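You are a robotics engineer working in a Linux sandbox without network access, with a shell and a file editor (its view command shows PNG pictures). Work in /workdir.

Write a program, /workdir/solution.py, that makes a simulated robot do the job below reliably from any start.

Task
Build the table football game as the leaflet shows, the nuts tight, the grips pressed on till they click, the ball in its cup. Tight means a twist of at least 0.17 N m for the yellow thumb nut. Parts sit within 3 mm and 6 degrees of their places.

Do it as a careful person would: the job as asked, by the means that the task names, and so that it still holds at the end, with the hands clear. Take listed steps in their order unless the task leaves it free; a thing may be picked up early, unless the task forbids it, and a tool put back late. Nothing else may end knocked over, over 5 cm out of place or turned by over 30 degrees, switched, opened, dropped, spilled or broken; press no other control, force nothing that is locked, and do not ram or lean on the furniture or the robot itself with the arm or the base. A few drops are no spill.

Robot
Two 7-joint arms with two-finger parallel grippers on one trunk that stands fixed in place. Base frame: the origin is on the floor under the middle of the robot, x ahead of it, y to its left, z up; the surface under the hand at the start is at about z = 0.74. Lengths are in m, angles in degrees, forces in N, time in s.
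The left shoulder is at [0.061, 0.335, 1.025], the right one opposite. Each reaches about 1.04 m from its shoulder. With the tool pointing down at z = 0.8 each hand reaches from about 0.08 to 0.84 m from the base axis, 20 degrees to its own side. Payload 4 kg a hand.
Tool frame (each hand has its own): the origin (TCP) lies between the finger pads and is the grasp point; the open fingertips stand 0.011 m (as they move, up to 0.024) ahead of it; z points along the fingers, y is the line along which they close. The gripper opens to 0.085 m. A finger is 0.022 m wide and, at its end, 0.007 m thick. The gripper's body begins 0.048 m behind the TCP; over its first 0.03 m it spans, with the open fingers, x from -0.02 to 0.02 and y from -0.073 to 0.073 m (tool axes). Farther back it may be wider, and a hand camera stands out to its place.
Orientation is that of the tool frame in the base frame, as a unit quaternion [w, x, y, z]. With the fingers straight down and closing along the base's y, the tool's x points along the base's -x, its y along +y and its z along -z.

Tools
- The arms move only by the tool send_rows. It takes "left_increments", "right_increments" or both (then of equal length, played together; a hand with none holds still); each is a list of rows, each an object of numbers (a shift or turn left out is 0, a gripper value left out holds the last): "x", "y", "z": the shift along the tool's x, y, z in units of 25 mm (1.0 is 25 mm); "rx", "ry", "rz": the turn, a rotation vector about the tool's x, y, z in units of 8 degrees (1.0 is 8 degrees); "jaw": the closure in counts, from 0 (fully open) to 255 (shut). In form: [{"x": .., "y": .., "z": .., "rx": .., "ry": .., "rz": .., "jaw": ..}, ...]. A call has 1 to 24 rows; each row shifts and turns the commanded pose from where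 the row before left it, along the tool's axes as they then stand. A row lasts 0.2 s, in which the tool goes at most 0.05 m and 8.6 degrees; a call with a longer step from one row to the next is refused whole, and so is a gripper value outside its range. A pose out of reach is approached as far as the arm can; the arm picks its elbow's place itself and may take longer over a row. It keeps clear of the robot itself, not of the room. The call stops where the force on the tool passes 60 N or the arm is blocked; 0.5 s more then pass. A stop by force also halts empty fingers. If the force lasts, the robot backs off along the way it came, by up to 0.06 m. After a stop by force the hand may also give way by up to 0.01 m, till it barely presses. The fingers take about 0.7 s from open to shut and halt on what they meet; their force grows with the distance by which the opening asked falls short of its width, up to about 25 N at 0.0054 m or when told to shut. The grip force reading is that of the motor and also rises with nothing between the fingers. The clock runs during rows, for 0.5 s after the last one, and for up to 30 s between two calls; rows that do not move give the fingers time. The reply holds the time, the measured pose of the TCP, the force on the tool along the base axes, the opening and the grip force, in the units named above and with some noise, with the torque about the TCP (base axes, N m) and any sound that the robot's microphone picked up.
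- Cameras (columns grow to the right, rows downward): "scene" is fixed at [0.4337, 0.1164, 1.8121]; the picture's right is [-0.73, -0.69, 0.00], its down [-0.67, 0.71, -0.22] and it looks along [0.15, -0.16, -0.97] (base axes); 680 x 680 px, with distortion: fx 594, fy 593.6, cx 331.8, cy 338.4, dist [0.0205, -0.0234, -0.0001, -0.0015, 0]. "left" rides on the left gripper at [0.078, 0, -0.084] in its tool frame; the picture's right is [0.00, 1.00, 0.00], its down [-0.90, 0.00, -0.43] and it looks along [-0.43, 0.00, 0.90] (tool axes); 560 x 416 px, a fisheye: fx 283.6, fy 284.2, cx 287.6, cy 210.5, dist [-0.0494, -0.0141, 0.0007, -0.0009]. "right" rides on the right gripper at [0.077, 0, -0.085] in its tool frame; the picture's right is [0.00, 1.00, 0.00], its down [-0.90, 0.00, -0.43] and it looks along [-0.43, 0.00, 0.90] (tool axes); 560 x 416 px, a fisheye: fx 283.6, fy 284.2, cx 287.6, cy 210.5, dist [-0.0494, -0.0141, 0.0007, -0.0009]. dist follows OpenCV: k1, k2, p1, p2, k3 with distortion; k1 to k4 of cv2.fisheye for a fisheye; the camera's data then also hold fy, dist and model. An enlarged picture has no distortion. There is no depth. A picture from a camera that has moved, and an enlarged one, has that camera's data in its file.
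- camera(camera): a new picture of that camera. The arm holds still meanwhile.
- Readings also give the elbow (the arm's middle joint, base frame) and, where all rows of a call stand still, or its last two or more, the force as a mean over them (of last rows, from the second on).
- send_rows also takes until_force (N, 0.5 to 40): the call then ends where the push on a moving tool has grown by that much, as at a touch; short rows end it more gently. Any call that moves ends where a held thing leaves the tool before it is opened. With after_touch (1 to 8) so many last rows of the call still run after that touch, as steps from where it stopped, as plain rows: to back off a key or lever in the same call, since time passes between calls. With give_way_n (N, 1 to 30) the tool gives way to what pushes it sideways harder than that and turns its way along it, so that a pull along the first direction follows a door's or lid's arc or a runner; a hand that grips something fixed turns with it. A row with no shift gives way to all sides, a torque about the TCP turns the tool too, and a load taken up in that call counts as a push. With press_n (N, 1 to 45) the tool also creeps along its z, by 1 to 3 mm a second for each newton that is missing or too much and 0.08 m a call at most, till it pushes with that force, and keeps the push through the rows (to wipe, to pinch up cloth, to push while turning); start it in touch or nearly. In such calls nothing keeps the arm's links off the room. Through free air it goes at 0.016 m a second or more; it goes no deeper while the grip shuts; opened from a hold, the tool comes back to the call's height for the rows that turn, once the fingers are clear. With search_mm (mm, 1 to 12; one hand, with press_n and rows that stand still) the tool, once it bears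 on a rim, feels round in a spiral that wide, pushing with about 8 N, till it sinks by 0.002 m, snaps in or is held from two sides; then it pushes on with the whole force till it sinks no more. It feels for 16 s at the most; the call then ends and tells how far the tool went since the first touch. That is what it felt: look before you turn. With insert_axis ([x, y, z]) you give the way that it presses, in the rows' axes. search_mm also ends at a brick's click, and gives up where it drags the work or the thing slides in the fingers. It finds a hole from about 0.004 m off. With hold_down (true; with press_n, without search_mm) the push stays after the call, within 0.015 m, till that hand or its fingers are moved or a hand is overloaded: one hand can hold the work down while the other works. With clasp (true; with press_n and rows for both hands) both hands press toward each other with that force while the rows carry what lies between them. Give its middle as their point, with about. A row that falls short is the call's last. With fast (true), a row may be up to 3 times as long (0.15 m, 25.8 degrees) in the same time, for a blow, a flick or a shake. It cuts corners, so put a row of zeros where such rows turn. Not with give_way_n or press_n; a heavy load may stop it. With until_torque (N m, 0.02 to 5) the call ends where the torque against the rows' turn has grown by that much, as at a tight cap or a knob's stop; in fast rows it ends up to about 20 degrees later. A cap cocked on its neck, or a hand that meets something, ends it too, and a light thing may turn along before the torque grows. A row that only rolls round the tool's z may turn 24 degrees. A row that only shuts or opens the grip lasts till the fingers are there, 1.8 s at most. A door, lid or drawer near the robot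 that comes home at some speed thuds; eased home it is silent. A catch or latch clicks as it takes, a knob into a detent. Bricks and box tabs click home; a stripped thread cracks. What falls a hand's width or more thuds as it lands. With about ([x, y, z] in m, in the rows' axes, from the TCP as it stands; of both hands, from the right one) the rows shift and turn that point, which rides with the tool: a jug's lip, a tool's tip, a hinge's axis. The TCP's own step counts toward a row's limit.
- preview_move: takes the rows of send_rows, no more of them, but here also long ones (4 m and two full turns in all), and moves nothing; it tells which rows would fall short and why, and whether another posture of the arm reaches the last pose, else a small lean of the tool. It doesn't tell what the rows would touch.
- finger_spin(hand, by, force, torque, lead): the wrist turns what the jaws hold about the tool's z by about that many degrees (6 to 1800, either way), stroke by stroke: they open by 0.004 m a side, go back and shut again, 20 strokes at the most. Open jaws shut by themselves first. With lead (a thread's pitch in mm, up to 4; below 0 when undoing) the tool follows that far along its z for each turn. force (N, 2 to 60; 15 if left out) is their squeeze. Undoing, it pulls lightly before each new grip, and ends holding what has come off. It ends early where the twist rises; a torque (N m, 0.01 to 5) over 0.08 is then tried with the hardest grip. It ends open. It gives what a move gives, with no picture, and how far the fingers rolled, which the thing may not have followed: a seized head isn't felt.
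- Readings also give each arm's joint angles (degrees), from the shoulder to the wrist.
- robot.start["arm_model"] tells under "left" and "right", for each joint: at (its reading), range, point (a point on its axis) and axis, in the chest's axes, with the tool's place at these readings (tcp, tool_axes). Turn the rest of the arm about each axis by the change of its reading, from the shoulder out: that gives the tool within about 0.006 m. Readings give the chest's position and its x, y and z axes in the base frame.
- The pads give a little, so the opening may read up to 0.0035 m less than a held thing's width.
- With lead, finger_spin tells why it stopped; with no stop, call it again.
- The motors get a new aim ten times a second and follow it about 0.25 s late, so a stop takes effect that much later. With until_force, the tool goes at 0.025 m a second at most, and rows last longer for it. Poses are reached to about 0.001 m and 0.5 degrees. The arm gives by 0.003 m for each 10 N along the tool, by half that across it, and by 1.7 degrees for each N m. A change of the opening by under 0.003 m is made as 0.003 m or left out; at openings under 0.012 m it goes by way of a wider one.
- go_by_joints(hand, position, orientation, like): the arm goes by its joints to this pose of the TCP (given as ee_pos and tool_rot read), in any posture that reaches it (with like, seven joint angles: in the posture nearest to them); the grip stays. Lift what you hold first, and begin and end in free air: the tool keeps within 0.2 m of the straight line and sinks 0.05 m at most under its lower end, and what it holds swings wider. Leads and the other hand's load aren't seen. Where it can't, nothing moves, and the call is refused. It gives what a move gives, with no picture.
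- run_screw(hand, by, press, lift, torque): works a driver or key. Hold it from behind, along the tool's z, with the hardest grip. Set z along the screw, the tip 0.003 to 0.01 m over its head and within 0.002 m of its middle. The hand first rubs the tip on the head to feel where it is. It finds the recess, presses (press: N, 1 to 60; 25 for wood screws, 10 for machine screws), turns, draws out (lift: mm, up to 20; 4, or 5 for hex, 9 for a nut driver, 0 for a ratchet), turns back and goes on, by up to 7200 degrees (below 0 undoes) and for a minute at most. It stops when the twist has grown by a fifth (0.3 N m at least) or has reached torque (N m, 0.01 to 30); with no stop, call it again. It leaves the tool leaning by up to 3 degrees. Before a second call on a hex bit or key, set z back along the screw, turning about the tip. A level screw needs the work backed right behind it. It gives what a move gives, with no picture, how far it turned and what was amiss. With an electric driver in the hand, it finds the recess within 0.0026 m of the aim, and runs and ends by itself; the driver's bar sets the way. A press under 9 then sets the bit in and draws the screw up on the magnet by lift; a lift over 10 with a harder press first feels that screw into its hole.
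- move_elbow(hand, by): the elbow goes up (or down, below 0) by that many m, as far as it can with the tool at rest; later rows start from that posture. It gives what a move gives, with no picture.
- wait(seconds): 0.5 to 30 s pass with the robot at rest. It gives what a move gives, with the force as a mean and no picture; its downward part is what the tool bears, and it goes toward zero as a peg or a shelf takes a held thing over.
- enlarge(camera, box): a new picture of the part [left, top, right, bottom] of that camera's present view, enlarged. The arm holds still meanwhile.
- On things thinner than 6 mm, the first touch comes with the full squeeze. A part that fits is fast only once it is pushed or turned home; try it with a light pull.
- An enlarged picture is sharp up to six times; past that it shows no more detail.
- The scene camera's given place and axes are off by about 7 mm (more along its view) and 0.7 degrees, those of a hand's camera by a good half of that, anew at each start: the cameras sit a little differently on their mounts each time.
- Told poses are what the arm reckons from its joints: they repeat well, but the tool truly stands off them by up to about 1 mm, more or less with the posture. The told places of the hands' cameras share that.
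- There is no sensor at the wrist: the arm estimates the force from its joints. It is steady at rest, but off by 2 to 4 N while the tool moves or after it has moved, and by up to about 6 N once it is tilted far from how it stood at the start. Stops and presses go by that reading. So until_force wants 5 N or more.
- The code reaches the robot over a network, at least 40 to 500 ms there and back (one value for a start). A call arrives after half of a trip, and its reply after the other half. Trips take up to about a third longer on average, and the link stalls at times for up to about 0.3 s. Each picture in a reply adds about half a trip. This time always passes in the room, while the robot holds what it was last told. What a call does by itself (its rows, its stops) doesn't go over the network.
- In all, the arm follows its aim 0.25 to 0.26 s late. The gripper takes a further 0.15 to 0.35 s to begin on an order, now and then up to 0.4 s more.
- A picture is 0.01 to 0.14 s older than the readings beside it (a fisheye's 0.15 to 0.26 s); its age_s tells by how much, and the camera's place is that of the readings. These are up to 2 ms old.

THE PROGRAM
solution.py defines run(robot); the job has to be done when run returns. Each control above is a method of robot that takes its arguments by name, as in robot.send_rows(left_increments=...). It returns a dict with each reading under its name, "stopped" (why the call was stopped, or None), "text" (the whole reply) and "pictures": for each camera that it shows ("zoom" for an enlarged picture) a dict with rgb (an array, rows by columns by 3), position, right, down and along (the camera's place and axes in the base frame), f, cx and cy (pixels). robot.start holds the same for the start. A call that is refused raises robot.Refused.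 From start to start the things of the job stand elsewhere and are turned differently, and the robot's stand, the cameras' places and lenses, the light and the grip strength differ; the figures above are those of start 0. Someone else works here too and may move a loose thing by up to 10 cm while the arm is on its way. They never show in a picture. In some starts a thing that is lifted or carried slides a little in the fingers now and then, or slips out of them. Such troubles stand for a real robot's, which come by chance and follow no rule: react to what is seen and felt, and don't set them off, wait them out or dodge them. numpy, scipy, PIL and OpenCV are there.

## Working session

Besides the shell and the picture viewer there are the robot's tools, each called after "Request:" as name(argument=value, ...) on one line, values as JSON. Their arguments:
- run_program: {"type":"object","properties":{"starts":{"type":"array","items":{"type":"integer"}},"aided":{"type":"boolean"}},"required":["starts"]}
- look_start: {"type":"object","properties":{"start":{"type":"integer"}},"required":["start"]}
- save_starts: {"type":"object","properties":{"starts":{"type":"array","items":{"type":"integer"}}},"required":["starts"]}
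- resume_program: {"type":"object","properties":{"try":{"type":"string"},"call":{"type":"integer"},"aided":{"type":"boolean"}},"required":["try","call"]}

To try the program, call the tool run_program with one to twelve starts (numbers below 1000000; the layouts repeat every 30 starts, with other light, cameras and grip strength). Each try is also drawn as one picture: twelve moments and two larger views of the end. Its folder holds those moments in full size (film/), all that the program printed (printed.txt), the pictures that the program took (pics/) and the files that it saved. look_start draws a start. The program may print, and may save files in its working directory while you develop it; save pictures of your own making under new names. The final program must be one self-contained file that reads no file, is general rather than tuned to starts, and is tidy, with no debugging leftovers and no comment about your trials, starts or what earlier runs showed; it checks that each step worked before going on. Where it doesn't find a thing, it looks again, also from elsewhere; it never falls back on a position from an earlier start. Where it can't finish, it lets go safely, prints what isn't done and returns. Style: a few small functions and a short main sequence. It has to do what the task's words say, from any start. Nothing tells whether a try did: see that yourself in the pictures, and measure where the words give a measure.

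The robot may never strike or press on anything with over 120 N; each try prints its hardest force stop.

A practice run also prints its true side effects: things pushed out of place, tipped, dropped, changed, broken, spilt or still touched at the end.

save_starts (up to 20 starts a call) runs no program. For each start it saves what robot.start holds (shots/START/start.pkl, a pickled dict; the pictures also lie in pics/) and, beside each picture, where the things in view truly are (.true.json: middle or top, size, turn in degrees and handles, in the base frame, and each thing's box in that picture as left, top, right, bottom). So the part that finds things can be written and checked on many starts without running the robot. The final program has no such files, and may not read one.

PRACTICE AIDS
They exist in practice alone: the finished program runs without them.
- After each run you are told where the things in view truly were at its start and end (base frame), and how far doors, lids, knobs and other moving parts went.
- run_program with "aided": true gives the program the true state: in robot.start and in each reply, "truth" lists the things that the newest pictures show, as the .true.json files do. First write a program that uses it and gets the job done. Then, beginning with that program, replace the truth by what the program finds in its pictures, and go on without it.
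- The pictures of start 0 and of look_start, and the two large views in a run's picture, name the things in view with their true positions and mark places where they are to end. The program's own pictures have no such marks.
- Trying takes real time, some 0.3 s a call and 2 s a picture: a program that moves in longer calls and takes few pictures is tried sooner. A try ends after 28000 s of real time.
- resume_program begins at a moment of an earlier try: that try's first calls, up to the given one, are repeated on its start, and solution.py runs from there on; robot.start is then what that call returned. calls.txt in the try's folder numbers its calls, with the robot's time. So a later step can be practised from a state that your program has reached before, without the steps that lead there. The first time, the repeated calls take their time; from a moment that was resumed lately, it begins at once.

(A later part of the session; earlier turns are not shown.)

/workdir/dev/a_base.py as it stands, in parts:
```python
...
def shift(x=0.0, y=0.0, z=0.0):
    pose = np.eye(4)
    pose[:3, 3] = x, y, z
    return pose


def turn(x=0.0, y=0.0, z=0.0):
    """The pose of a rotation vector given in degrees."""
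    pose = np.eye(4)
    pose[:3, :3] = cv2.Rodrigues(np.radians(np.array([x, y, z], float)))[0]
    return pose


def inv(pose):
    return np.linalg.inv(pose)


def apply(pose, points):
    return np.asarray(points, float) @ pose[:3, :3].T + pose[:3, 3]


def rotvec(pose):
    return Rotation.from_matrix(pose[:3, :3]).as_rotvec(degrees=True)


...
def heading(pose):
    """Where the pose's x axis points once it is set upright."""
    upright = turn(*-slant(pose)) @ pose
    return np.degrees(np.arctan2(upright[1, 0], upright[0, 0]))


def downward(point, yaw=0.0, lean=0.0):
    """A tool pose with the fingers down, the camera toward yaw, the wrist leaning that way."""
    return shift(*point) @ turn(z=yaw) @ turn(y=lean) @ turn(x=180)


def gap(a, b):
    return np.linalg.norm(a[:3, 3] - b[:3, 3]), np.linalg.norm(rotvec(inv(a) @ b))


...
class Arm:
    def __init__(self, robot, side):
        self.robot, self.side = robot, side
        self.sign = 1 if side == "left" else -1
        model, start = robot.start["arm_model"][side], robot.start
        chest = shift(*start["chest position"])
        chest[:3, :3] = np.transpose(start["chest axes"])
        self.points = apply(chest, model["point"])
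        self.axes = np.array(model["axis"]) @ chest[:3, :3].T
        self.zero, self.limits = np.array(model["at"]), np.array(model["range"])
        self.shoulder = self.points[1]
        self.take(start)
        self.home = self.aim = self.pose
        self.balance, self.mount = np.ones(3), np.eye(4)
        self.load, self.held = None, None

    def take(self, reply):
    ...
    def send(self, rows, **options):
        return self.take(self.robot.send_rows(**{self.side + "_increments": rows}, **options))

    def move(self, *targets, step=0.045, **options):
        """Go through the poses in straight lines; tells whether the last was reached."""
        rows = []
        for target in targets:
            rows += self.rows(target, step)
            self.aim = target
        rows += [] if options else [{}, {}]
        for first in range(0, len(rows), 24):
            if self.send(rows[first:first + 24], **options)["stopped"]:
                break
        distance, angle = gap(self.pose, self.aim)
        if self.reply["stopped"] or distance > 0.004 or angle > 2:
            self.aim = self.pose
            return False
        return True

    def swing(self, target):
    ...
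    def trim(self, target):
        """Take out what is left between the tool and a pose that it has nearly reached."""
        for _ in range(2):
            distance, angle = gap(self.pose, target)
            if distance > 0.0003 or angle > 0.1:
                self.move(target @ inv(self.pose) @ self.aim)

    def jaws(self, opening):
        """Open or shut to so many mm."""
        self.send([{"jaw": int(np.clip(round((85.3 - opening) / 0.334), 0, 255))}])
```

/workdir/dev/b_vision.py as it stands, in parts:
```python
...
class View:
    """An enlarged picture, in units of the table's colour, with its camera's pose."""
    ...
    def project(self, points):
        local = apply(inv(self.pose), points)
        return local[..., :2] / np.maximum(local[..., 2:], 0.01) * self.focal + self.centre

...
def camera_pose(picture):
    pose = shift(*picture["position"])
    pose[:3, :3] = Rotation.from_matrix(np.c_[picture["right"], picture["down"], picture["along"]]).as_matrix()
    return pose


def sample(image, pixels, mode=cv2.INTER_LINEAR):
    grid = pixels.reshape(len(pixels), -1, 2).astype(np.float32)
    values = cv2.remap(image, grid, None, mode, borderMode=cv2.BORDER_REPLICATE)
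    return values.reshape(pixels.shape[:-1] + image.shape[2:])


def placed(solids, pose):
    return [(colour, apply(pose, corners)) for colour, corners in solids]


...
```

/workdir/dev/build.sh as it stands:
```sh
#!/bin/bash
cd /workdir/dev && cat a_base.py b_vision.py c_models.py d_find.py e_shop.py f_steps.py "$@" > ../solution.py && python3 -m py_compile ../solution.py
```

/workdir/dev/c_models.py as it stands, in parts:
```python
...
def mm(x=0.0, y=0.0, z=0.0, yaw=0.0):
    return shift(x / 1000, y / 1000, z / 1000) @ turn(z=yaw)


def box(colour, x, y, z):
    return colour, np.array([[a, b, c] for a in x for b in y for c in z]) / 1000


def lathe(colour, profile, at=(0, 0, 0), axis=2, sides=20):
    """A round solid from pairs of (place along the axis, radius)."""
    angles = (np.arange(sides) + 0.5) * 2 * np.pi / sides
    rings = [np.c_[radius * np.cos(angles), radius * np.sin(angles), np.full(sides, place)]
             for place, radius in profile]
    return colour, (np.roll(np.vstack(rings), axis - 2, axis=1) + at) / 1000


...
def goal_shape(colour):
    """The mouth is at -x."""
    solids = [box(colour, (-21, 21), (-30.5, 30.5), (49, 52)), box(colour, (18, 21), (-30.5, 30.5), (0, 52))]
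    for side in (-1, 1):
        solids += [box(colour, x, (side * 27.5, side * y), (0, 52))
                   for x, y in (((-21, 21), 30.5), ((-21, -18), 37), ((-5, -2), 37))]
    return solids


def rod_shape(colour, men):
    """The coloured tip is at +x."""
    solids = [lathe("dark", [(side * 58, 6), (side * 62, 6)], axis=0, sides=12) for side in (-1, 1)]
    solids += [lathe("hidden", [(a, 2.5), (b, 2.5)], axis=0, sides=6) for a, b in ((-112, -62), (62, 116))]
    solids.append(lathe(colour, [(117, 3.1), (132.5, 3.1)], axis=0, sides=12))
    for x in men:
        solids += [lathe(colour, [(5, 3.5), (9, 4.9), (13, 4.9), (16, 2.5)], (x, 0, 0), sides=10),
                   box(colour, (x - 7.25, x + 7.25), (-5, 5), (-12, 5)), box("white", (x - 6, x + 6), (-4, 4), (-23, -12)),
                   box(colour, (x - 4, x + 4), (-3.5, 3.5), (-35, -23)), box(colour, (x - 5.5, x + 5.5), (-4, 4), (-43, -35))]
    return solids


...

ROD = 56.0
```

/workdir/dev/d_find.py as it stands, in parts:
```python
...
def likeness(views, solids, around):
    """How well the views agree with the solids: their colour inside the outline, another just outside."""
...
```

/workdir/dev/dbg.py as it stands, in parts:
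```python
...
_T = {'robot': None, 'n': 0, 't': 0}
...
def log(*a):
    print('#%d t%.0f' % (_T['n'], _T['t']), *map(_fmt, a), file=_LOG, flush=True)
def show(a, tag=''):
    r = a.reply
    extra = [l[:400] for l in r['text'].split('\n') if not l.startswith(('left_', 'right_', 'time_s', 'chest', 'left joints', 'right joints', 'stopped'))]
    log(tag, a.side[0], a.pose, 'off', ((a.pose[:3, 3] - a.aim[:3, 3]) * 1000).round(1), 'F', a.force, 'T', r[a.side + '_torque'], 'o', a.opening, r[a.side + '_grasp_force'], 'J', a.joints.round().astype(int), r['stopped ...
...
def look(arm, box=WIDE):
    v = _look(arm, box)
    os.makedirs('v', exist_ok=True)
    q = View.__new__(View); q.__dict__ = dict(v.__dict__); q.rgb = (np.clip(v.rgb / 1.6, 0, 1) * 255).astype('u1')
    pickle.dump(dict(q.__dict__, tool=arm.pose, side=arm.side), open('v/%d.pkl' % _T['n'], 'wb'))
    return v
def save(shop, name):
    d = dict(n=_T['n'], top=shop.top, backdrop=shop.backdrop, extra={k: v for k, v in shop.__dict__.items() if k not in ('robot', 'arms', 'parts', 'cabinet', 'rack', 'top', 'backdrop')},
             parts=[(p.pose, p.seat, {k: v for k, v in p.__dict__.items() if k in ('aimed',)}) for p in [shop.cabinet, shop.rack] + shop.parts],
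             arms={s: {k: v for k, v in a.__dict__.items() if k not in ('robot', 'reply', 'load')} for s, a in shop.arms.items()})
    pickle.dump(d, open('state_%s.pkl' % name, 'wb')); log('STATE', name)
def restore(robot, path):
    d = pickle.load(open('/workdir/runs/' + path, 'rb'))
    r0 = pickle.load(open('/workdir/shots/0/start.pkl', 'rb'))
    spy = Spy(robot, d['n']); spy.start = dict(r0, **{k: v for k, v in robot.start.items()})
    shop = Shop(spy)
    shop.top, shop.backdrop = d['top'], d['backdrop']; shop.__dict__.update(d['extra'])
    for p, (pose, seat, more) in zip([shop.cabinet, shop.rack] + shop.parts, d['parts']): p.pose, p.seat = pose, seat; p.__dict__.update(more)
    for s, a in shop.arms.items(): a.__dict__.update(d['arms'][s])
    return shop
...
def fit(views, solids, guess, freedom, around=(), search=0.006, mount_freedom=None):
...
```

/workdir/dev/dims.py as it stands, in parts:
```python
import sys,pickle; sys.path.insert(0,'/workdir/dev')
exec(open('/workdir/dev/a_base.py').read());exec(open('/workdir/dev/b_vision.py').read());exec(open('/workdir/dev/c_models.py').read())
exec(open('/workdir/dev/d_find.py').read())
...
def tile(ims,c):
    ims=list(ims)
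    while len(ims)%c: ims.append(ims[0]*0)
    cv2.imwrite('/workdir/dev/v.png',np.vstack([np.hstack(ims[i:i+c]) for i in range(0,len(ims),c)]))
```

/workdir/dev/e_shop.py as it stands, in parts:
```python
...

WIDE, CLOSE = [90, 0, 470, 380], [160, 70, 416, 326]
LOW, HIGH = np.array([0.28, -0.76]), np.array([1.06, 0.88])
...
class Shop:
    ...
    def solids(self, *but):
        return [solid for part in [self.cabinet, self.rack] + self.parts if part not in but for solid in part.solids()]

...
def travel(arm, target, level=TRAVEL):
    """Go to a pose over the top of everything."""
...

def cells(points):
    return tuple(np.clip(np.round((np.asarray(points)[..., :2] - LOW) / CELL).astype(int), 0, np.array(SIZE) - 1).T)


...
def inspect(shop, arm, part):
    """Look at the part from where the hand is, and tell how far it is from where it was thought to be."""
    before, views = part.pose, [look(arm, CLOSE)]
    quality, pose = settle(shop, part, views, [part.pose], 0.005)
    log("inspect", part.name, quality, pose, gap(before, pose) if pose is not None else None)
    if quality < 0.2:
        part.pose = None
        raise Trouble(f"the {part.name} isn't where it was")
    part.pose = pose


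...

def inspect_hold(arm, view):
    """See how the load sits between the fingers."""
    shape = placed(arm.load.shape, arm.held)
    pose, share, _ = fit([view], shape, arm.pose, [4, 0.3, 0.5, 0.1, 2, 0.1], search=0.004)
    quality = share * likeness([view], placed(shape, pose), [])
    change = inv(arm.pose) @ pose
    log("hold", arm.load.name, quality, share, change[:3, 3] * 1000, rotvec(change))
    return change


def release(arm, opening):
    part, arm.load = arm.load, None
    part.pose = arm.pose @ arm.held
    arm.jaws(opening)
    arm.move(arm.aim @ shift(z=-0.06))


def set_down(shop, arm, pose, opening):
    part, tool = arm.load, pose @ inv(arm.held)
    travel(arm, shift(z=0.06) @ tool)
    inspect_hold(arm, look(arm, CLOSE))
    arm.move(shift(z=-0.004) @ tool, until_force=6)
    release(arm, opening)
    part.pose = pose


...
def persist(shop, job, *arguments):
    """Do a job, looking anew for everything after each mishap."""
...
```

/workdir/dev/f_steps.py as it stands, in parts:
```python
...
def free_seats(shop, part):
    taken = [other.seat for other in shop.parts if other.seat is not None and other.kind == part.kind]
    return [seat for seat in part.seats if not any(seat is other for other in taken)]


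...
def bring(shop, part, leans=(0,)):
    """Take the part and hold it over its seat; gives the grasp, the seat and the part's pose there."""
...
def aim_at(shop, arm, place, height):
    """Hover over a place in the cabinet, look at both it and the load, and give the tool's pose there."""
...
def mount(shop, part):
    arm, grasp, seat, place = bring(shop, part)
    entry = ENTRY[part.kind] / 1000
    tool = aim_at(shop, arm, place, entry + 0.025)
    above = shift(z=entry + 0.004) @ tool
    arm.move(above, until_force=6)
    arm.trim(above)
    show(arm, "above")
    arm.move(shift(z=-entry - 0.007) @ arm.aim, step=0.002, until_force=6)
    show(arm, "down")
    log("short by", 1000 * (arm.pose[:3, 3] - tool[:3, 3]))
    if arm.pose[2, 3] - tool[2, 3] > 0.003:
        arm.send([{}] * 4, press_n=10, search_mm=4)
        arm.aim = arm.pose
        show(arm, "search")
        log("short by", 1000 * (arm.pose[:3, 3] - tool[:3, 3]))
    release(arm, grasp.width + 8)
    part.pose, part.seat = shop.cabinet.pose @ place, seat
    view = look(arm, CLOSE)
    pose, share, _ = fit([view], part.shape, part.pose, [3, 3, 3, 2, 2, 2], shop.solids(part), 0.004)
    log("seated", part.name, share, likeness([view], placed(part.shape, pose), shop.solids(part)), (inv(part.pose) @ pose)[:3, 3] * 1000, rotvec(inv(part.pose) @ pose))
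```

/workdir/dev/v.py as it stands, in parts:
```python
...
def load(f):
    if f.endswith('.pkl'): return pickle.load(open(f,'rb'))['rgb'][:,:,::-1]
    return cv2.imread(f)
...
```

View /workdir/dev/v.png

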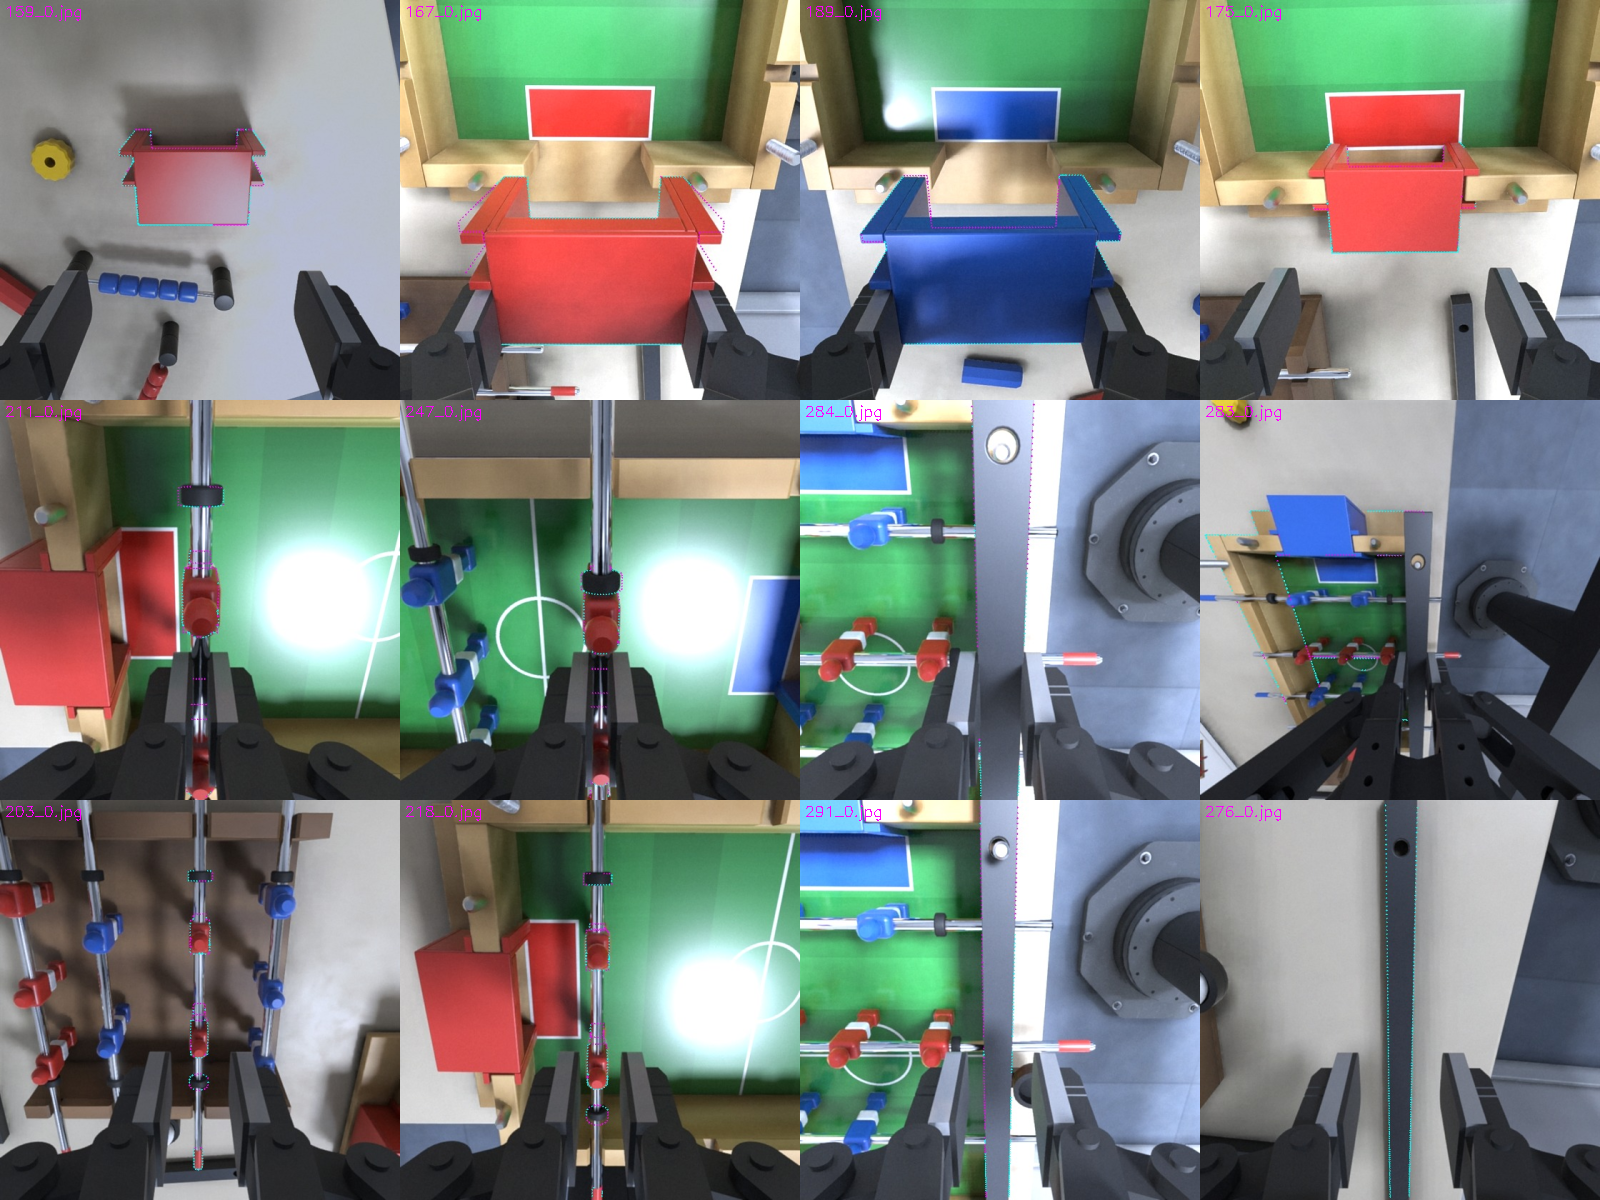

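```bash
cd /workdir && cat >> dev/dims.py <<'E'
def lv(run,n):
    d=pickle.load(open(f'/workdir/runs/{run}/v/{n}.pkl','rb'));v=View.__new__(View);v.__dict__=d;v.rgb=(v.rgb/255*1.6).astype('f4');return v
def flat(v,F,xr,yr,k,grid=5):
    X,Y=np.meshgrid(np.arange(xr[0],xr[1],1/k),np.arange(yr[1],yr[0],-1/k))
    im=np.clip(sample(v.rgb,v.project(apply(F,np.dstack([X,Y,0*X])/1000)),cv2.INTER_CUBIC).clip(0,2)**0.7*200,0,255).astype('u1')[:,:,::-1].copy();ov=im.copy()
    for x in range(int(np.ceil(xr[0]/grid))*grid,xr[1],grid):
        c=int(round((x-xr[0])*k));cv2.line(ov,(c,0),(c,im.shape[0]),(0,255,255),1)
        if x%(2*grid)==0: cv2.putText(im,str(x),(c-10,10),0,0.35,(0,0,0),1)
    for y in range(int(np.ceil(yr[0]/grid))*grid,yr[1],grid):
        c=int(round((yr[1]-y)*k));cv2.line(ov,(0,c),(im.shape[1],c),(0,255,255),1)
        if y%(2*grid)==0:cv2.putText(im,str(y),(0,c+3),0,0.35,(0,0,0),1)
    return cv2.addWeighted(im,0.8,ov,0.2,0)
E
cat > dev/d11.py <<'E'
exec(open('/workdir/dev/dims.py').read())
held=inv(mm(12,0,48.6,180)@turn(x=180))
ims=[]
for n in (167,189):
    v=lv('012_start0',n);G=v.tool@held
    ims+=[flat(v,G@mm(-21,0,0,-90)@turn(x=90),(-42,42),(-4,58),6),flat(v,G@mm(0,0,52,-90)@turn(z=180),(-42,42),(-31,31),6)]
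v=lv('012_start0',180);G=mm(488.8,-344.7,740,116.6)
ims+=[flat(v,G@mm(-21,0,0,-90)@turn(x=90),(-42,42),(-4,58),6),flat(v,G@mm(0,0,52,-90)@turn(z=180),(-42,42),(-31,31),6)]
tile([ims[i] for i in (0,2,4,1,3,5)],3)
E
python3 dev/d11.py
```

```text
(no output)
```

View /workdir/dev/v.png

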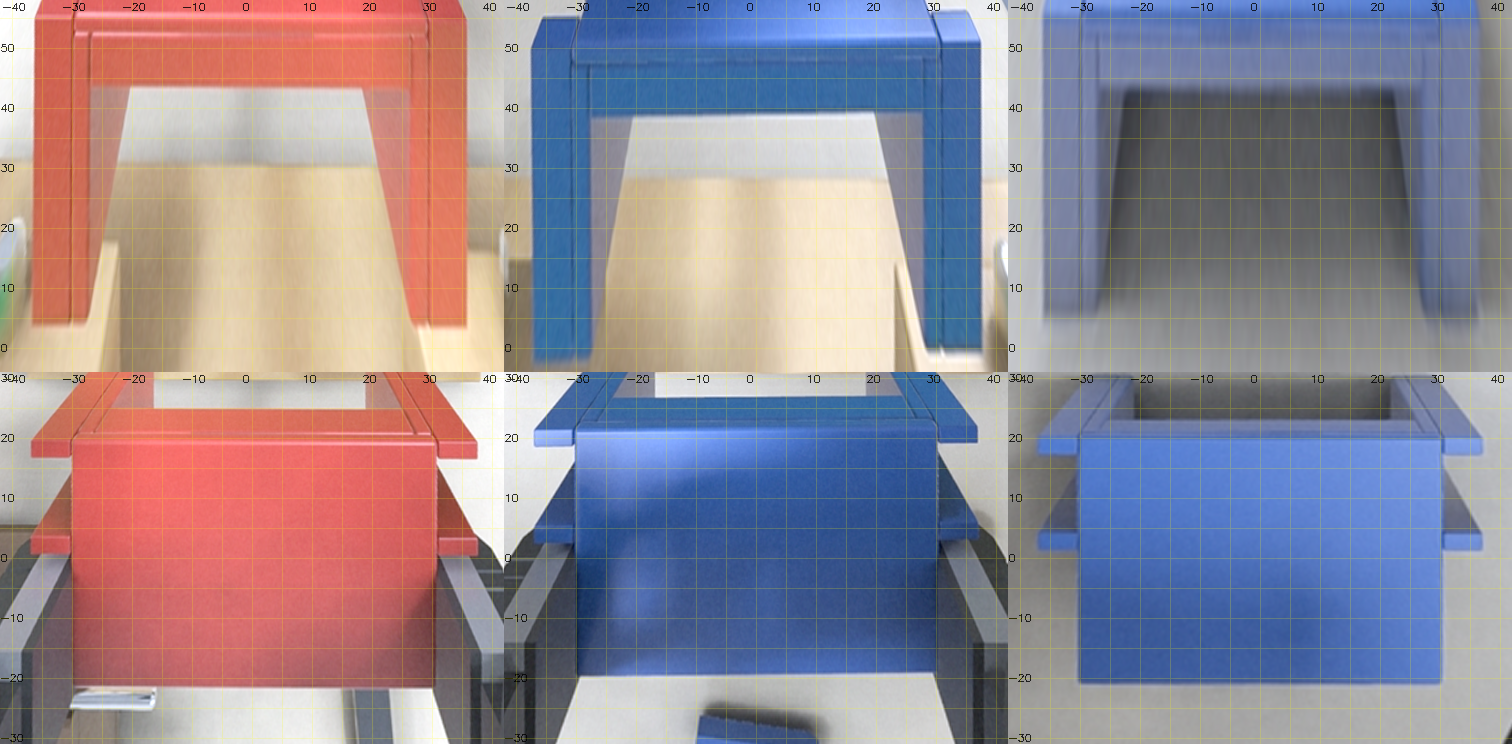

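```bash
cd /workdir && python3 - <<'E'
p='/workdir/dev/c_models.py';s=open(p).read()
s=s.replace('''    solids = [box(colour, (-21, 21), (-30.5, 30.5), (49, 52)), box(colour, (18, 21), (-30.5, 30.5), (0, 52))]''','''    solids = [box(colour, (-21, 21), (-30.5, 30.5), (40, 52)), box(colour, (18, 21), (-30.5, 30.5), (0, 52)),
              box("hidden", (-20, 18), (-27, 27), (2, 40))]''')
s=s.replace('''    solids += [lathe("hidden", [(a, 2.5), (b, 2.5)], axis=0, sides=6) for a, b in ((-112, -62), (62, 116))]
    solids.append(lathe(colour, [(117, 3.1), (132.5, 3.1)], axis=0, sides=12))''','''    solids += [lathe("hidden", [(-112, 3), (117, 3)], axis=0, sides=12), lathe(colour, [(117, 3.1), (132.5, 3.1)], axis=0, sides=12)]''')
s=s.replace('ROD = 56.0','ROD = 58.5')
open(p,'w').write(s)
p='/workdir/dev/a_base.py';s=open(p).read()
s=s.replace('''        self.balance, self.mount''','''        self.lens = start["pictures"][side]
        self.camera = inv(self.pose) @ camera_pose(self.lens)
        self.balance, self.mount''')
s=s.replace('''        distance, angle = gap(self.pose, self.aim)
        if self.reply["stopped"] or distance > 0.004 or angle > 2:
            self.aim = self.pose
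            return False
        return True
''','''        if not self.reply["stopped"] and not self.arrived():
            self.send([{}] * 8)
        if self.reply["stopped"] or not self.arrived():
            self.aim = self.pose
            return False
        return True

    def arrived(self):
        distance, angle = gap(self.pose, self.aim)
        return distance < 0.005 and angle < 2.5
''')
open(p,'w').write(s)
p='/workdir/dev/e_shop.py';s=open(p).read()
s=s.replace('''def cells(points):''','''def framing(arm, solids, margin=25):
    """The square of the hand camera's fisheye picture that holds these solids."""
    points = apply(inv(arm.pose @ arm.camera @ arm.mount), np.vstack([corners for _, corners in solids]))
    across = np.linalg.norm(points[:, :2], axis=1, keepdims=True) + 1e-9
    angle = np.arctan2(across, points[:, 2:])
    pixels = points[:, :2] / across * angle * (1 + arm.lens["dist"][0] * angle ** 2) * arm.lens["f"]
    pixels = np.clip(pixels + [arm.lens["cx"], arm.lens["cy"]], [90, 0], [470, 380])
    size = int(np.clip(np.ptp(pixels, axis=0).max() + 2 * margin, 130, 380))
    left, top = np.clip((pixels.min(0) + pixels.max(0) - size) // 2, [90, 0], [470 - size, 380 - size]).astype(int).tolist()
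    return [left, top, left + size, top + size]


def cells(points):''')
s=s.replace("before, views = part.pose, [look(arm, CLOSE)]","before, views = part.pose, [look(arm, framing(arm, part.solids()))]")
s=s.replace('''def inspect_hold(arm, view):
    """See how the load sits between the fingers."""
    shape = placed(arm.load.shape, arm.held)
''','''def inspect_hold(arm):
    """See how the load sits between the fingers."""
    shape = placed(arm.load.shape, arm.held)
    view = look(arm, framing(arm, placed(shape, arm.pose)))
''')
s=s.replace("inspect_hold(arm, look(arm, CLOSE))","inspect_hold(arm)")
s=s.replace("WIDE, CLOSE = [90, 0, 470, 380], [160, 70, 416, 326]","WIDE = [90, 0, 470, 380]")
open(p,'w').write(s)
p='/workdir/dev/f_steps.py';s=open(p).read()
s=s.replace("inspect_hold(arm, look(arm, CLOSE))","inspect_hold(arm)")
s=s.replace("view = look(arm, CLOSE)","view = look(arm, framing(arm, part.solids()))")
s=s.replace("not any(seat is other for other in taken)","not any(np.allclose(seat, other) for other in taken)")
s+='''

def screw_nut(shop, part):
    arm, grasp, seat, place = bring(shop, part)
    tool = aim_at(shop, arm, place, 0.03)
    above = shift(z=0.016) @ tool
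    arm.move(above, until_force=6)
    arm.trim(above)
    arm.move(shift(z=-0.014) @ arm.aim, step=0.002, until_force=5)
    show(arm, "down")
    log("short by", 1000 * (arm.pose[:3, 3] - tool[:3, 3]))
    look(arm, framing(arm, placed(part.shape, arm.pose @ arm.held), 50))
    for k in range(3):
        arm.take(shop.robot.finger_spin(hand=arm.side, by=1800, lead=1.5, torque=0.22))
        show(arm, "spin")
        log("short by", 1000 * (arm.pose[:3, 3] - tool[:3, 3]))
        look(arm, framing(arm, placed(part.shape, arm.pose @ arm.held), 50))
        if arm.reply["stopped"]:
            break
    arm.aim = arm.pose
    release(arm, grasp.width + 8)
    part.pose, part.seat = shop.cabinet.pose @ place, seat
    view = look(arm, framing(arm, part.solids()))
    pose, share, _ = fit([view], part.shape, part.pose, [0.5, 0.5, 6, .1, .1, .1], shop.solids(part), 0.004)
    log("seated", part.name, share, likeness([view], placed(part.shape, pose), shop.solids(part)), (inv(part.pose) @ pose)[:3, 3] * 1000, rotvec(inv(part.pose) @ pose))
'''
open(p,'w').write(s)
p='/workdir/dev/dbg.py';s=open(p).read()
s=s.replace("spy.start = dict(r0, **{k: v for k, v in robot.start.items()})","spy.start = pickle.load(open('/workdir/shots/%d/start.pkl' % int(path.split('/')[0].split('start')[1]), 'rb'))")
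s=s.replace("if k not in ('robot', 'reply', 'load')","if k not in ('robot', 'reply', 'load', 'lens')")
open(p,'w').write(s)
E
cat > dev/x2.py <<'E'
STRICT=True
def run(robot):
    shop=restore(robot,'010_start0/state_dragged.pkl')
    for i,p in enumerate(shop.parts[:9]):
        persist(shop,screw_nut if p.kind=='nut' else mount,p)
        save(shop,str(i))
E
dev/build.sh dbg.py x2.py
```

```text
(no output)
```

Request:
resume_program(try="010_start0", call=141)

```text
start 0: the program ran to its end; ended at 848 s after 194 calls; force stops 0; side effects: none; picture: runs/013_start0/film.png
truly, at the start (base frame, m): football cabinet middle [0.683, -0.043, 0.784], turned -88.0 degrees; red defence rod middle [0.663, 0.234, 0.783], turned -90.0 degrees; blue attack rod middle [0.686, 0.194, 0.783], turned 90.0 degrees; red attack rod middle [0.663, 0.326, 0.783], turned -90.0 degrees; blue defence rod middle [0.686, 0.286, 0.783], turned 90.0 degrees; red goal middle [0.89, -0.215, 0.766], turned 156.0 degrees; red score bar middle [0.501, -0.505, 0.757], turned -135.0 degrees; top rail middle [0.464, -0.017, 0.746], turned 95.0 degrees; blue goal middle [0.548, -0.305, 0.766], turned 161.0 degrees; blue score bar middle [0.464, -0.246, 0.757], turned -31.0 degrees; top rail middle [0.533, -0.057, 0.746], turned -92.0 degrees; small ball middle [0.573, 0.26, 0.795], turned -90.0 degrees; red rod grip middle [0.788, -0.298, 0.749], turned -80.0 degrees; blue rod grip middle [0.712, -0.348, 0.749], turned 60.0 degrees; red rod grip middle [0.622, -0.45, 0.749], turned -70.0 degrees; blue rod grip middle [0.529, -0.41, 0.749], turned 81.0 degrees
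truly, at the end (base frame, m): football cabinet middle [0.517, -0.072, 0.784], turned -90.0 degrees; red defence rod middle [0.522, 0.027, 0.786], turned -90.0 degrees; blue attack rod middle [0.544, -0.039, 0.786], turned 90.0 degrees; red attack rod middle [0.522, -0.104, 0.786], turned -90.0 degrees; blue defence rod middle [0.544, -0.17, 0.786], turned 90.0 degrees; red goal middle [0.533, 0.085, 0.778], turned 90.0 degrees; red score bar middle [0.501, -0.505, 0.757], turned -135.0 degrees; top rail middle [0.446, -0.072, 0.81], turned 90.0 degrees; blue goal middle [0.533, -0.229, 0.778], turned -90.0 degrees; blue score bar middle [0.597, -0.555, 0.757], turned -31.0 degrees; top rail middle [0.618, -0.072, 0.81], turned 90.0 degrees; small ball middle [0.573, 0.26, 0.795], turned -90.0 degrees; red rod grip middle [0.788, -0.298, 0.749], turned -80.0 degrees; blue rod grip middle [0.712, -0.348, 0.749], turned 60.0 degrees; red rod grip middle [0.622, -0.45, 0.749], turned -70.0 degrees; blue rod grip middle [0.529, -0.41, 0.749], turned 81.0 degrees
```

```bash
cd /workdir && grep -v " above \| down \| cabinet \| grasp " runs/013_start0/log.txt | cut -c1-600
```

```text
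#146 t338 inspect red goal 0.6163 [890.4 -214.5 740.0 y156.4] (0.0005079,0.1168)
#153 t353 hold red goal 0.8127 0.864 [-0.51 -0.31  0.57] [-0.01 -0.08  0.03]
#156 t360 way red goal 2.815 [12.0 -0.0 48.6 y180.0] [-157.5 0.0 12.0 y180.0] 0
#159 t365 inspect red goal 0.2447 [658.5 -616.4 740.0 y156.2] (0.0006806,0.04833)
#167 t380 hold red goal 0.7338 0.875 [-0.84  0.28  0.43] [-0.06 -0.15  0.06]
#172 t394 short by [ 0.29  0.05 -0.58]
#175 t397 seated red goal 0.9352 0.9098 [ 0.25  0.04 -1.17] [ 0.02 -0.61 -0.25]
#175 t397 STATE 0
#175 t397 way blue goal 2.127 [12.0 -0.0 48.6 y180.0] [157.5 0.0 12.0 y0.0] 0
#180 t406 inspect blue goal 0.5371 [488.6 -344.4 740.0 y116.5] (0.001492,0.5015)
#189 t423 hold blue goal 0.8123 0.9302 [0.77 0.26 0.98] [ 0.02 -0.05 -0.01]
#193 t430 short by [-0.37  0.33 50.72]
#194 t436 search r [533.0 -242.2 801.2 y90.0 s0.3] off [0. 0. 0.] F [-1.2 -0.8  3.3] T [-0.07, -0.09, 0.02] o 0.0609 24.6 J [-18  51 -48  97  46  53  42] stopped in row 4 (right hand): it sank and bears again, or is held from two sides; the commanded pose is now the measured one the right tool went since the first touch: [0.0008, -0.0004, -0.0515]
#194 t436 short by [ 0.83 -0.17 -0.68]
#197 t439 seated blue goal 0.8558 0.8677 [ 0.2   0.52 -0.69] [ 0.02 -0.55  0.04]
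#197 t439 STATE 1
#200 t445 way red defence rod 0.5089 [-0.0 -0.0 17.2 y180.0] [-97.5 0.0 58.5 y-90.0] 0
#203 t451 inspect red defence rod 0.5938 [674.3 233.7 795.5 y-180.0] (0.0009817,0.01949)
#211 t463 hold red defence rod 0.2285 0.7407 [0.42 0.23 0.01] [-0.   -0.78  0.01]
#215 t471 short by [ 0.87  1.08 -0.06]
#218 t474 seated red defence rod 0.8 0.5231 [-1.02 -0.76  0.26] [-0.05  0.17  0.1 ]
#218 t474 STATE 2
#218 t474 way blue attack rod 0.0105 [24.0 0.0 17.2 y0.0] [-32.5 0.0 58.5 y90.0] 0
#221 t479 inspect blue attack rod 0.6786 [673.9 193.9 795.5 y0.1] (0.001239,0.1195)
#229 t492 hold blue attack rod 0.6066 0.9136 [ 0.72  0.57 -0.  ] [-0.01 -0.3   0.07]
#233 t500 short by [ 0.69 -0.11  0.5 ]
#236 t504 seated blue attack rod 0.8667 0.6592 [0.45 0.15 0.74] [-0.17  0.9   0.  ]
#236 t504 STATE 3
#236 t504 way red attack rod 0.5123 [-24.0 -0.0 17.2 y180.0] [32.5 0.0 58.5 y-90.0] 0
#239 t510 inspect red attack rod 0.5678 [673.7 325.8 795.5 y180.0] (0.00134,0.05987)
#247 t523 hold red attack rod 0.394 0.9348 [0.81 0.33 0.  ] [-0.01 -1.21  0.01]
#251 t532 short by [ 0.61 -0.11  0.09]
#254 t534 seated red attack rod 0.75 0.5638 [-0.31  0.07  0.53] [ 0.09 -0.61 -0.07]
#254 t534 STATE 4
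#254 t534 way blue defence rod 0.0162 [0.0 0.0 17.2 y0.0] [97.5 0.0 58.5 y90.0] 0
#257 t540 inspect blue defence rod 0.6676 [674.1 285.8 795.5 y0.1] (0.00104,0.1105)
#265 t554 hold blue defence rod 0.407 0.7978 [-0.09  0.48 -0.08] [-0.01 -0.35  0.07]
#269 t563 short by [-0.07 -1.17 -0.24]
#272 t566 seated blue defence rod 0.8 0.702 [-0.21 -0.93 -0.09] [0.42 0.32 0.  ]
#272 t566 STATE 5
#272 t566 way top rail 0.01806 [-60.0 -0.0 26.3 y180.0] [0.0 -86.0 64.0 y0.0] 180
#275 t572 inspect top rail 0.3879 [475.0 328.6 740.0 y95.4] (0.001769,0.3074)
#283 t585 hold top rail 0.3025 0.75 [-0.39  0.3  -0.03] [-0.01  0.52  0.03]
#287 t594 short by [ 0.24 -0.45 -0.51]
#290 t598 seated top rail 0.7094 0.7213 [-0.44 -0.43 -0.06] [0.04 0.19 0.08]
#290 t598 STATE 6
#290 t598 way top rail 2.012 [-60.0 0.0 26.3 y0.0] [0.0 86.0 64.0 y0.0] 0
#293 t604 inspect top rail 0.4783 [673.2 400.9 740.0 y-1.9] (0.001485,0.394)
#301 t618 hold top rail 0.2069 0.6654 [-0.    0.33  0.01] [-0.01 -0.87 -0.06]
#305 t628 short by [-0.01  0.25  0.93]
#308 t630 seated top rail 0.6574 0.4105 [-0.65 -0.25 -0.36] [ 0.02 -0.48 -0.22]
#308 t630 STATE 7
#309 t636 way thumb nut 0.03188 [0.0 0.0 28.4 y-60.0] [-130.0 -86.0 76.0 y0.0] 270
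#312 t642 inspect thumb nut 0.3605 [750.6 -452.5 740.0 y23.4] (0.00119,2.242)
#321 t658 hold thumb nut 0.3442 0.4918 [ 0.93  0.17 -0.03] [-0.01 -0.21  0.  ]
#325 t666 short by [-0.37 -0.37  5.77]
#327 t732 spin r [446.6 58.7 848.9 y-150.5 s0.2] off [-0.4  1.1 -1.3] F [-0.1 -1.   1. ] T [0.18, -0.06, -0.04] o 0.038 0 J [  65   46   37   82  -30   61 -173] None fingers rolled: 990.0 strokes: 6
#327 t732 short by [-0.77  0.73  4.47]
#329 t804 spin r [446.8 57.9 847.8 y-150.5 s0.8] off [-0.2  0.3 -2.4] F [ 0.  -0.8  0.9] T [-0.07, 0.02, 0.08] o 0.0377 0.1 J [  66   47   38   83  -31   61 -172] None fingers rolled: 900.0 strokes: 6
#329 t804 short by [-0.57 -0.07  3.37]
#331 t844 spin r [446.0 58.2 847.6 y-27.9 s0.8] off [-1.   0.6 -2.6] F [ 0.1 -1.   1.3] T [0.1, 0.07, -0.07] o 0.0377 0.2 J [ 49  42   7  82  -7  55 -68] the twist at the wrist rose to the torque asked for fingers rolled: 296.0 strokes: 4
#331 t844 short by [-1.37  0.23  3.17]
#335 t847 seated thumb nut 0.6311 0.7195 [0.12 0.4  1.19] [ 0. -0.  0.]
#335 t847 STATE 8
```

```bash
cd /workdir && cat > dev/w.py <<'E'
# w.py RUN cols size N... : montage of saved views (N) or fit overlays (N_k)
import sys,pickle,cv2,numpy as np
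run=sys.argv[1];cols=int(sys.argv[2]);S=int(sys.argv[3]);ims=[]
for n in sys.argv[4:]:
    r=run
    if '/' in n: r,n=n.split('/')
    im=cv2.imread(f'/workdir/runs/{r}/f/{n}.jpg') if '_' in n else np.clip((pickle.load(open(f'/workdir/runs/{r}/v/{n}.pkl','rb'))['rgb'][:,:,::-1]/255*1.3)**0.8*255,0,255).astype('u1')
    im=cv2.resize(im,(S,S),interpolation=cv2.INTER_AREA);cv2.putText(im,n,(4,16),0,0.5,(255,0,255),1);ims.append(im)
while len(ims)%cols: ims.append(ims[0]*0)
cv2.imwrite('/workdir/dev/v.png',np.vstack([np.hstack(ims[i:i+cols]) for i in range(0,len(ims),cols)]))
E
python3 dev/w.py 013_start0 4 380 312_0 321_0 326 328 330 332 335_0 320_0
```

```text
(no output)
```

View /workdir/dev/v.png

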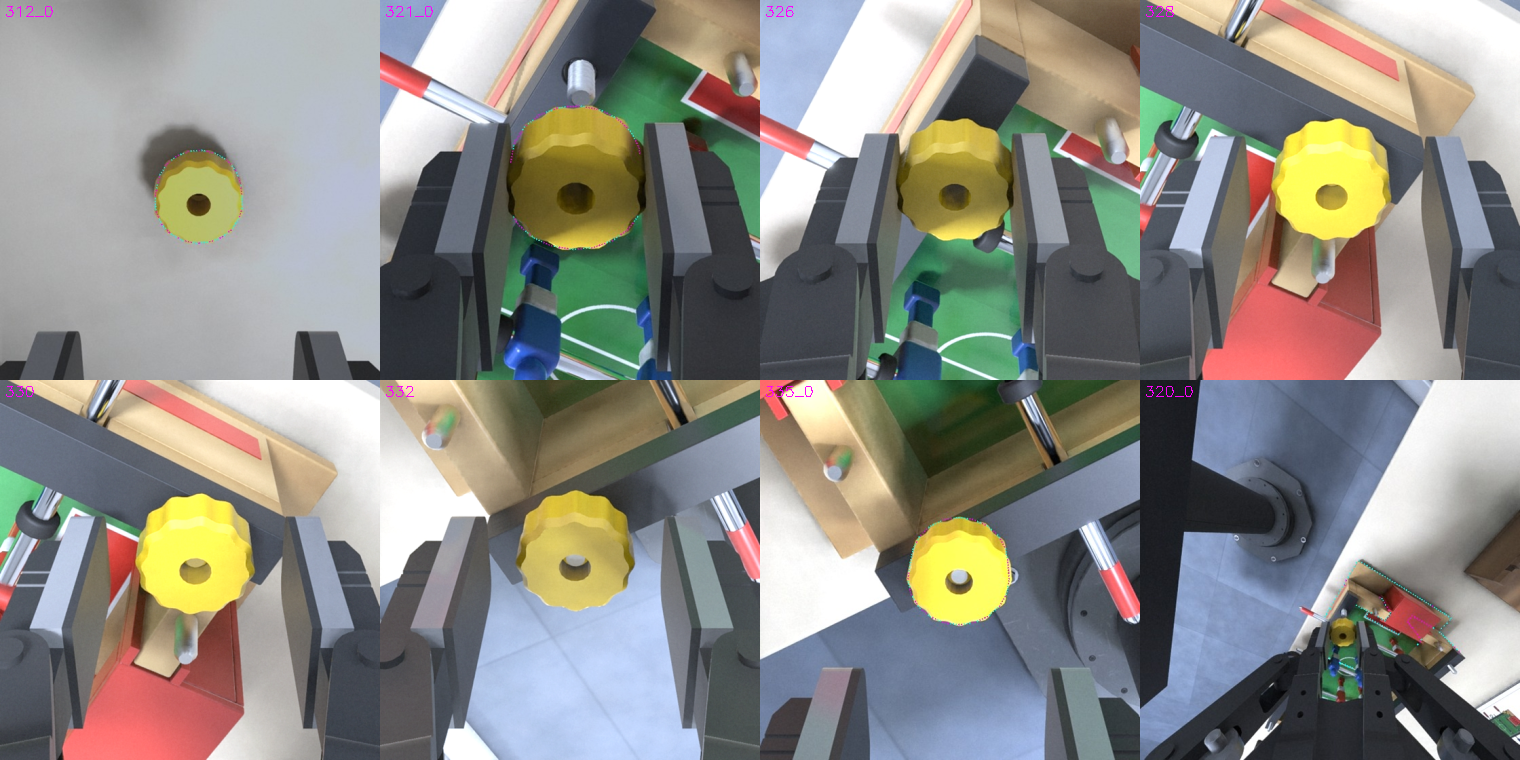

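```bash
cd /workdir
cat > dev/x3.py <<'E'
STRICT=True
def run(robot):
    shop=restore(robot,'013_start0/state_8.pkl')
    arm=shop.arms['right'];nut=shop.parts[8];c=nut.pose[:3,3]
    travel(arm,downward(c+[-0.05,0,0.07],-150,35));look(arm,framing(arm,nut.solids()))
    travel(arm,downward(c+[-0.06,-0.03,0.035],-150,45));look(arm,framing(arm,nut.solids()))
    arm.jaws(36)
    T=downward(c+[0,0,0.028],0)
    travel(arm,shift(z=0.03)@T);arm.move(T);arm.trim(T)
    def curve(n,d):
        arm.jaws(0);out=[]
        for k in range(n):
            r=arm.send([{'rz':d/8},{},{},{}]);out.append('%.1f:%.2f'%(heading(arm.pose),r['right_torque'][2]))
            if r['stopped']:log(r['stopped'])
        log('curve',*out);look(arm,framing(arm,nut.solids(),40));arm.jaws(36);arm.aim=arm.pose;show(arm,'open')
    curve(14,1.0)
    curve(8,-1.0)
    for tq in (0.22,0.3,0.45,0.7,1.2):
        arm.take(shop.robot.finger_spin(hand='right',by=180,lead=1.0,torque=tq));show(arm,'spin %.2f'%tq);look(arm,framing(arm,nut.solids(),40))
    log([t['name'] for t in _T.get('truth',[])])
E
dev/build.sh dbg.py x3.py
```

```text
(no output)
```

Request:
resume_program(try="013_start0", call=335, aided=true)

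```text
start 0: the program ran to its end; ended at 1010 s after 50 calls; force stops 0; side effects: none; picture: runs/014_start0/film.png
truly, at the start (base frame, m): football cabinet middle [0.683, -0.043, 0.784], turned -88.0 degrees; red defence rod middle [0.663, 0.234, 0.783], turned -90.0 degrees; blue attack rod middle [0.686, 0.194, 0.783], turned 90.0 degrees; red attack rod middle [0.663, 0.326, 0.783], turned -90.0 degrees; blue defence rod middle [0.686, 0.286, 0.783], turned 90.0 degrees; red goal middle [0.89, -0.215, 0.766], turned 156.0 degrees; red score bar middle [0.501, -0.505, 0.757], turned -135.0 degrees; top rail middle [0.464, -0.017, 0.746], turned 95.0 degrees; blue goal middle [0.548, -0.305, 0.766], turned 161.0 degrees; blue score bar middle [0.464, -0.246, 0.757], turned -31.0 degrees; top rail middle [0.533, -0.057, 0.746], turned -92.0 degrees; small ball middle [0.573, 0.26, 0.795], turned -90.0 degrees; red rod grip middle [0.788, -0.298, 0.749], turned -80.0 degrees; blue rod grip middle [0.712, -0.348, 0.749], turned 60.0 degrees; red rod grip middle [0.622, -0.45, 0.749], turned -70.0 degrees; blue rod grip middle [0.529, -0.41, 0.749], turned 81.0 degrees
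truly, at the end (base frame, m): football cabinet middle [0.517, -0.072, 0.784], turned -90.0 degrees; red defence rod middle [0.522, 0.027, 0.786], turned -90.0 degrees; blue attack rod middle [0.544, -0.039, 0.786], turned 90.0 degrees; red attack rod middle [0.521, -0.104, 0.786], turned -90.0 degrees; blue defence rod middle [0.544, -0.17, 0.786], turned 90.0 degrees; red goal middle [0.532, 0.086, 0.778], turned 90.0 degrees; red score bar middle [0.501, -0.505, 0.757], turned -135.0 degrees; top rail middle [0.446, -0.072, 0.81], turned 90.0 degrees; blue goal middle [0.532, -0.229, 0.778], turned -90.0 degrees; blue score bar middle [0.597, -0.555, 0.757], turned -31.0 degrees; top rail middle [0.618, -0.072, 0.81], turned 90.0 degrees; small ball middle [0.573, 0.26, 0.795], turned -90.0 degrees; red rod grip middle [0.788, -0.298, 0.749], turned -80.0 degrees; blue rod grip middle [0.712, -0.348, 0.749], turned 60.0 degrees; red rod grip middle [0.622, -0.45, 0.749], turned -70.0 degrees; blue rod grip middle [0.529, -0.41, 0.749], turned 81.0 degrees
```

```bash
cd /workdir && cut -c1-500 runs/014_start0/log.txt; python3 dev/w.py 014_start0 5 300 $(ls runs/014_start0/v | sort -n | sed 's/.pkl//')
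```

```text
#362 t902 curve -0.9:0.13 -1.9:0.26 -3.1:0.23 -3.9:0.16 -4.7:0.14 -6.0:0.24 -7.1:0.16 -7.9:0.18 -8.8:0.30 -9.9:0.22 -10.8:0.15 -11.8:0.22 -12.9:0.28 -13.9:0.22
#364 t904 open r [446.2 59.1 843.7 y-14.5 s0.3] off [0. 0. 0.] F [-0.1 -0.6  2.3] T [0.01, 0.08, 0.08] o 0.0357 0.1 J [ 43  44  -3  81   2  56 -61] None
#373 t919 curve -13.3:0.05 -12.3:-0.01 -11.4:-0.02 -10.4:-0.10 -9.5:-0.10 -8.6:-0.08 -7.6:-0.10 -6.8:-0.21
#375 t921 open r [446.4 58.5 843.7 y-6.1] off [0. 0. 0.] F [0.4 0.7 1.2] T [-0.07, 0.14, 0.0] o 0.0357 0 J [ 42  44  -5  81   4  56 -54] None
#376 t933 spin 0.22 r [446.7 58.4 843.7 y-8.7 s0.1] off [ 0.3 -0.1  0. ] F [-0.8 -1.2  0.4] T [0.03, -0.16, -0.03] o 0.0377 0 J [ 43  44  -4  81   3  56 -56] the twist at the wrist rose to the torque asked for fingers rolled: 2.0 strokes: 2
#378 t946 spin 0.30 r [446.1 58.6 843.7 y-13.3 s0.2] off [-0.3  0.1  0. ] F [-0.5 -1.   1. ] T [0.05, -0.07, 0.0] o 0.0377 0 J [ 43  43  -3  81   2  56 -60] the twist at the wrist rose to the torque asked for fingers rolled: 2.0 strokes: 2
#380 t968 spin 0.45 r [446.2 58.6 843.3 y-12.9 s0.2] off [-0.2  0.1 -0.4] F [ 0.9 -0.5  1.2] T [-0.1, 0.17, 0.08] o 0.0377 0.1 J [ 45  43   0  81   0  55 -58] None fingers rolled: 180.0 strokes: 3
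#382 t989 spin 0.70 r [446.8 58.1 844.2 y-12.6 s0.5] off [ 0.4 -0.4  0.5] F [-0.6 -0.2  0.9] T [-0.12, -0.06, -0.07] o 0.0368 0 J [ 45  43   1  81  -1  55 -57] None fingers rolled: 180.0 strokes: 3
#384 t1009 spin 1.20 r [446.7 58.6 844.4 y-12.5 s0.4] off [0.3 0.1 0.7] F [ 0.2 -0.4  1.1] T [-0.03, 0.01, -0.03] o 0.0368 0.1 J [ 46  43   2  81  -2  55 -56] None fingers rolled: 180.0 strokes: 3
#385 t1009 ['football cabinet', 'red defence rod', 'blue attack rod', 'red attack rod', 'blue defence rod', 'red goal', 'red score bar', 'top rail', 'blue goal', 'blue score bar', 'top rail', 'small ball', 'red rod grip', 'blue rod grip', 'red rod grip', 'blue rod grip']
```

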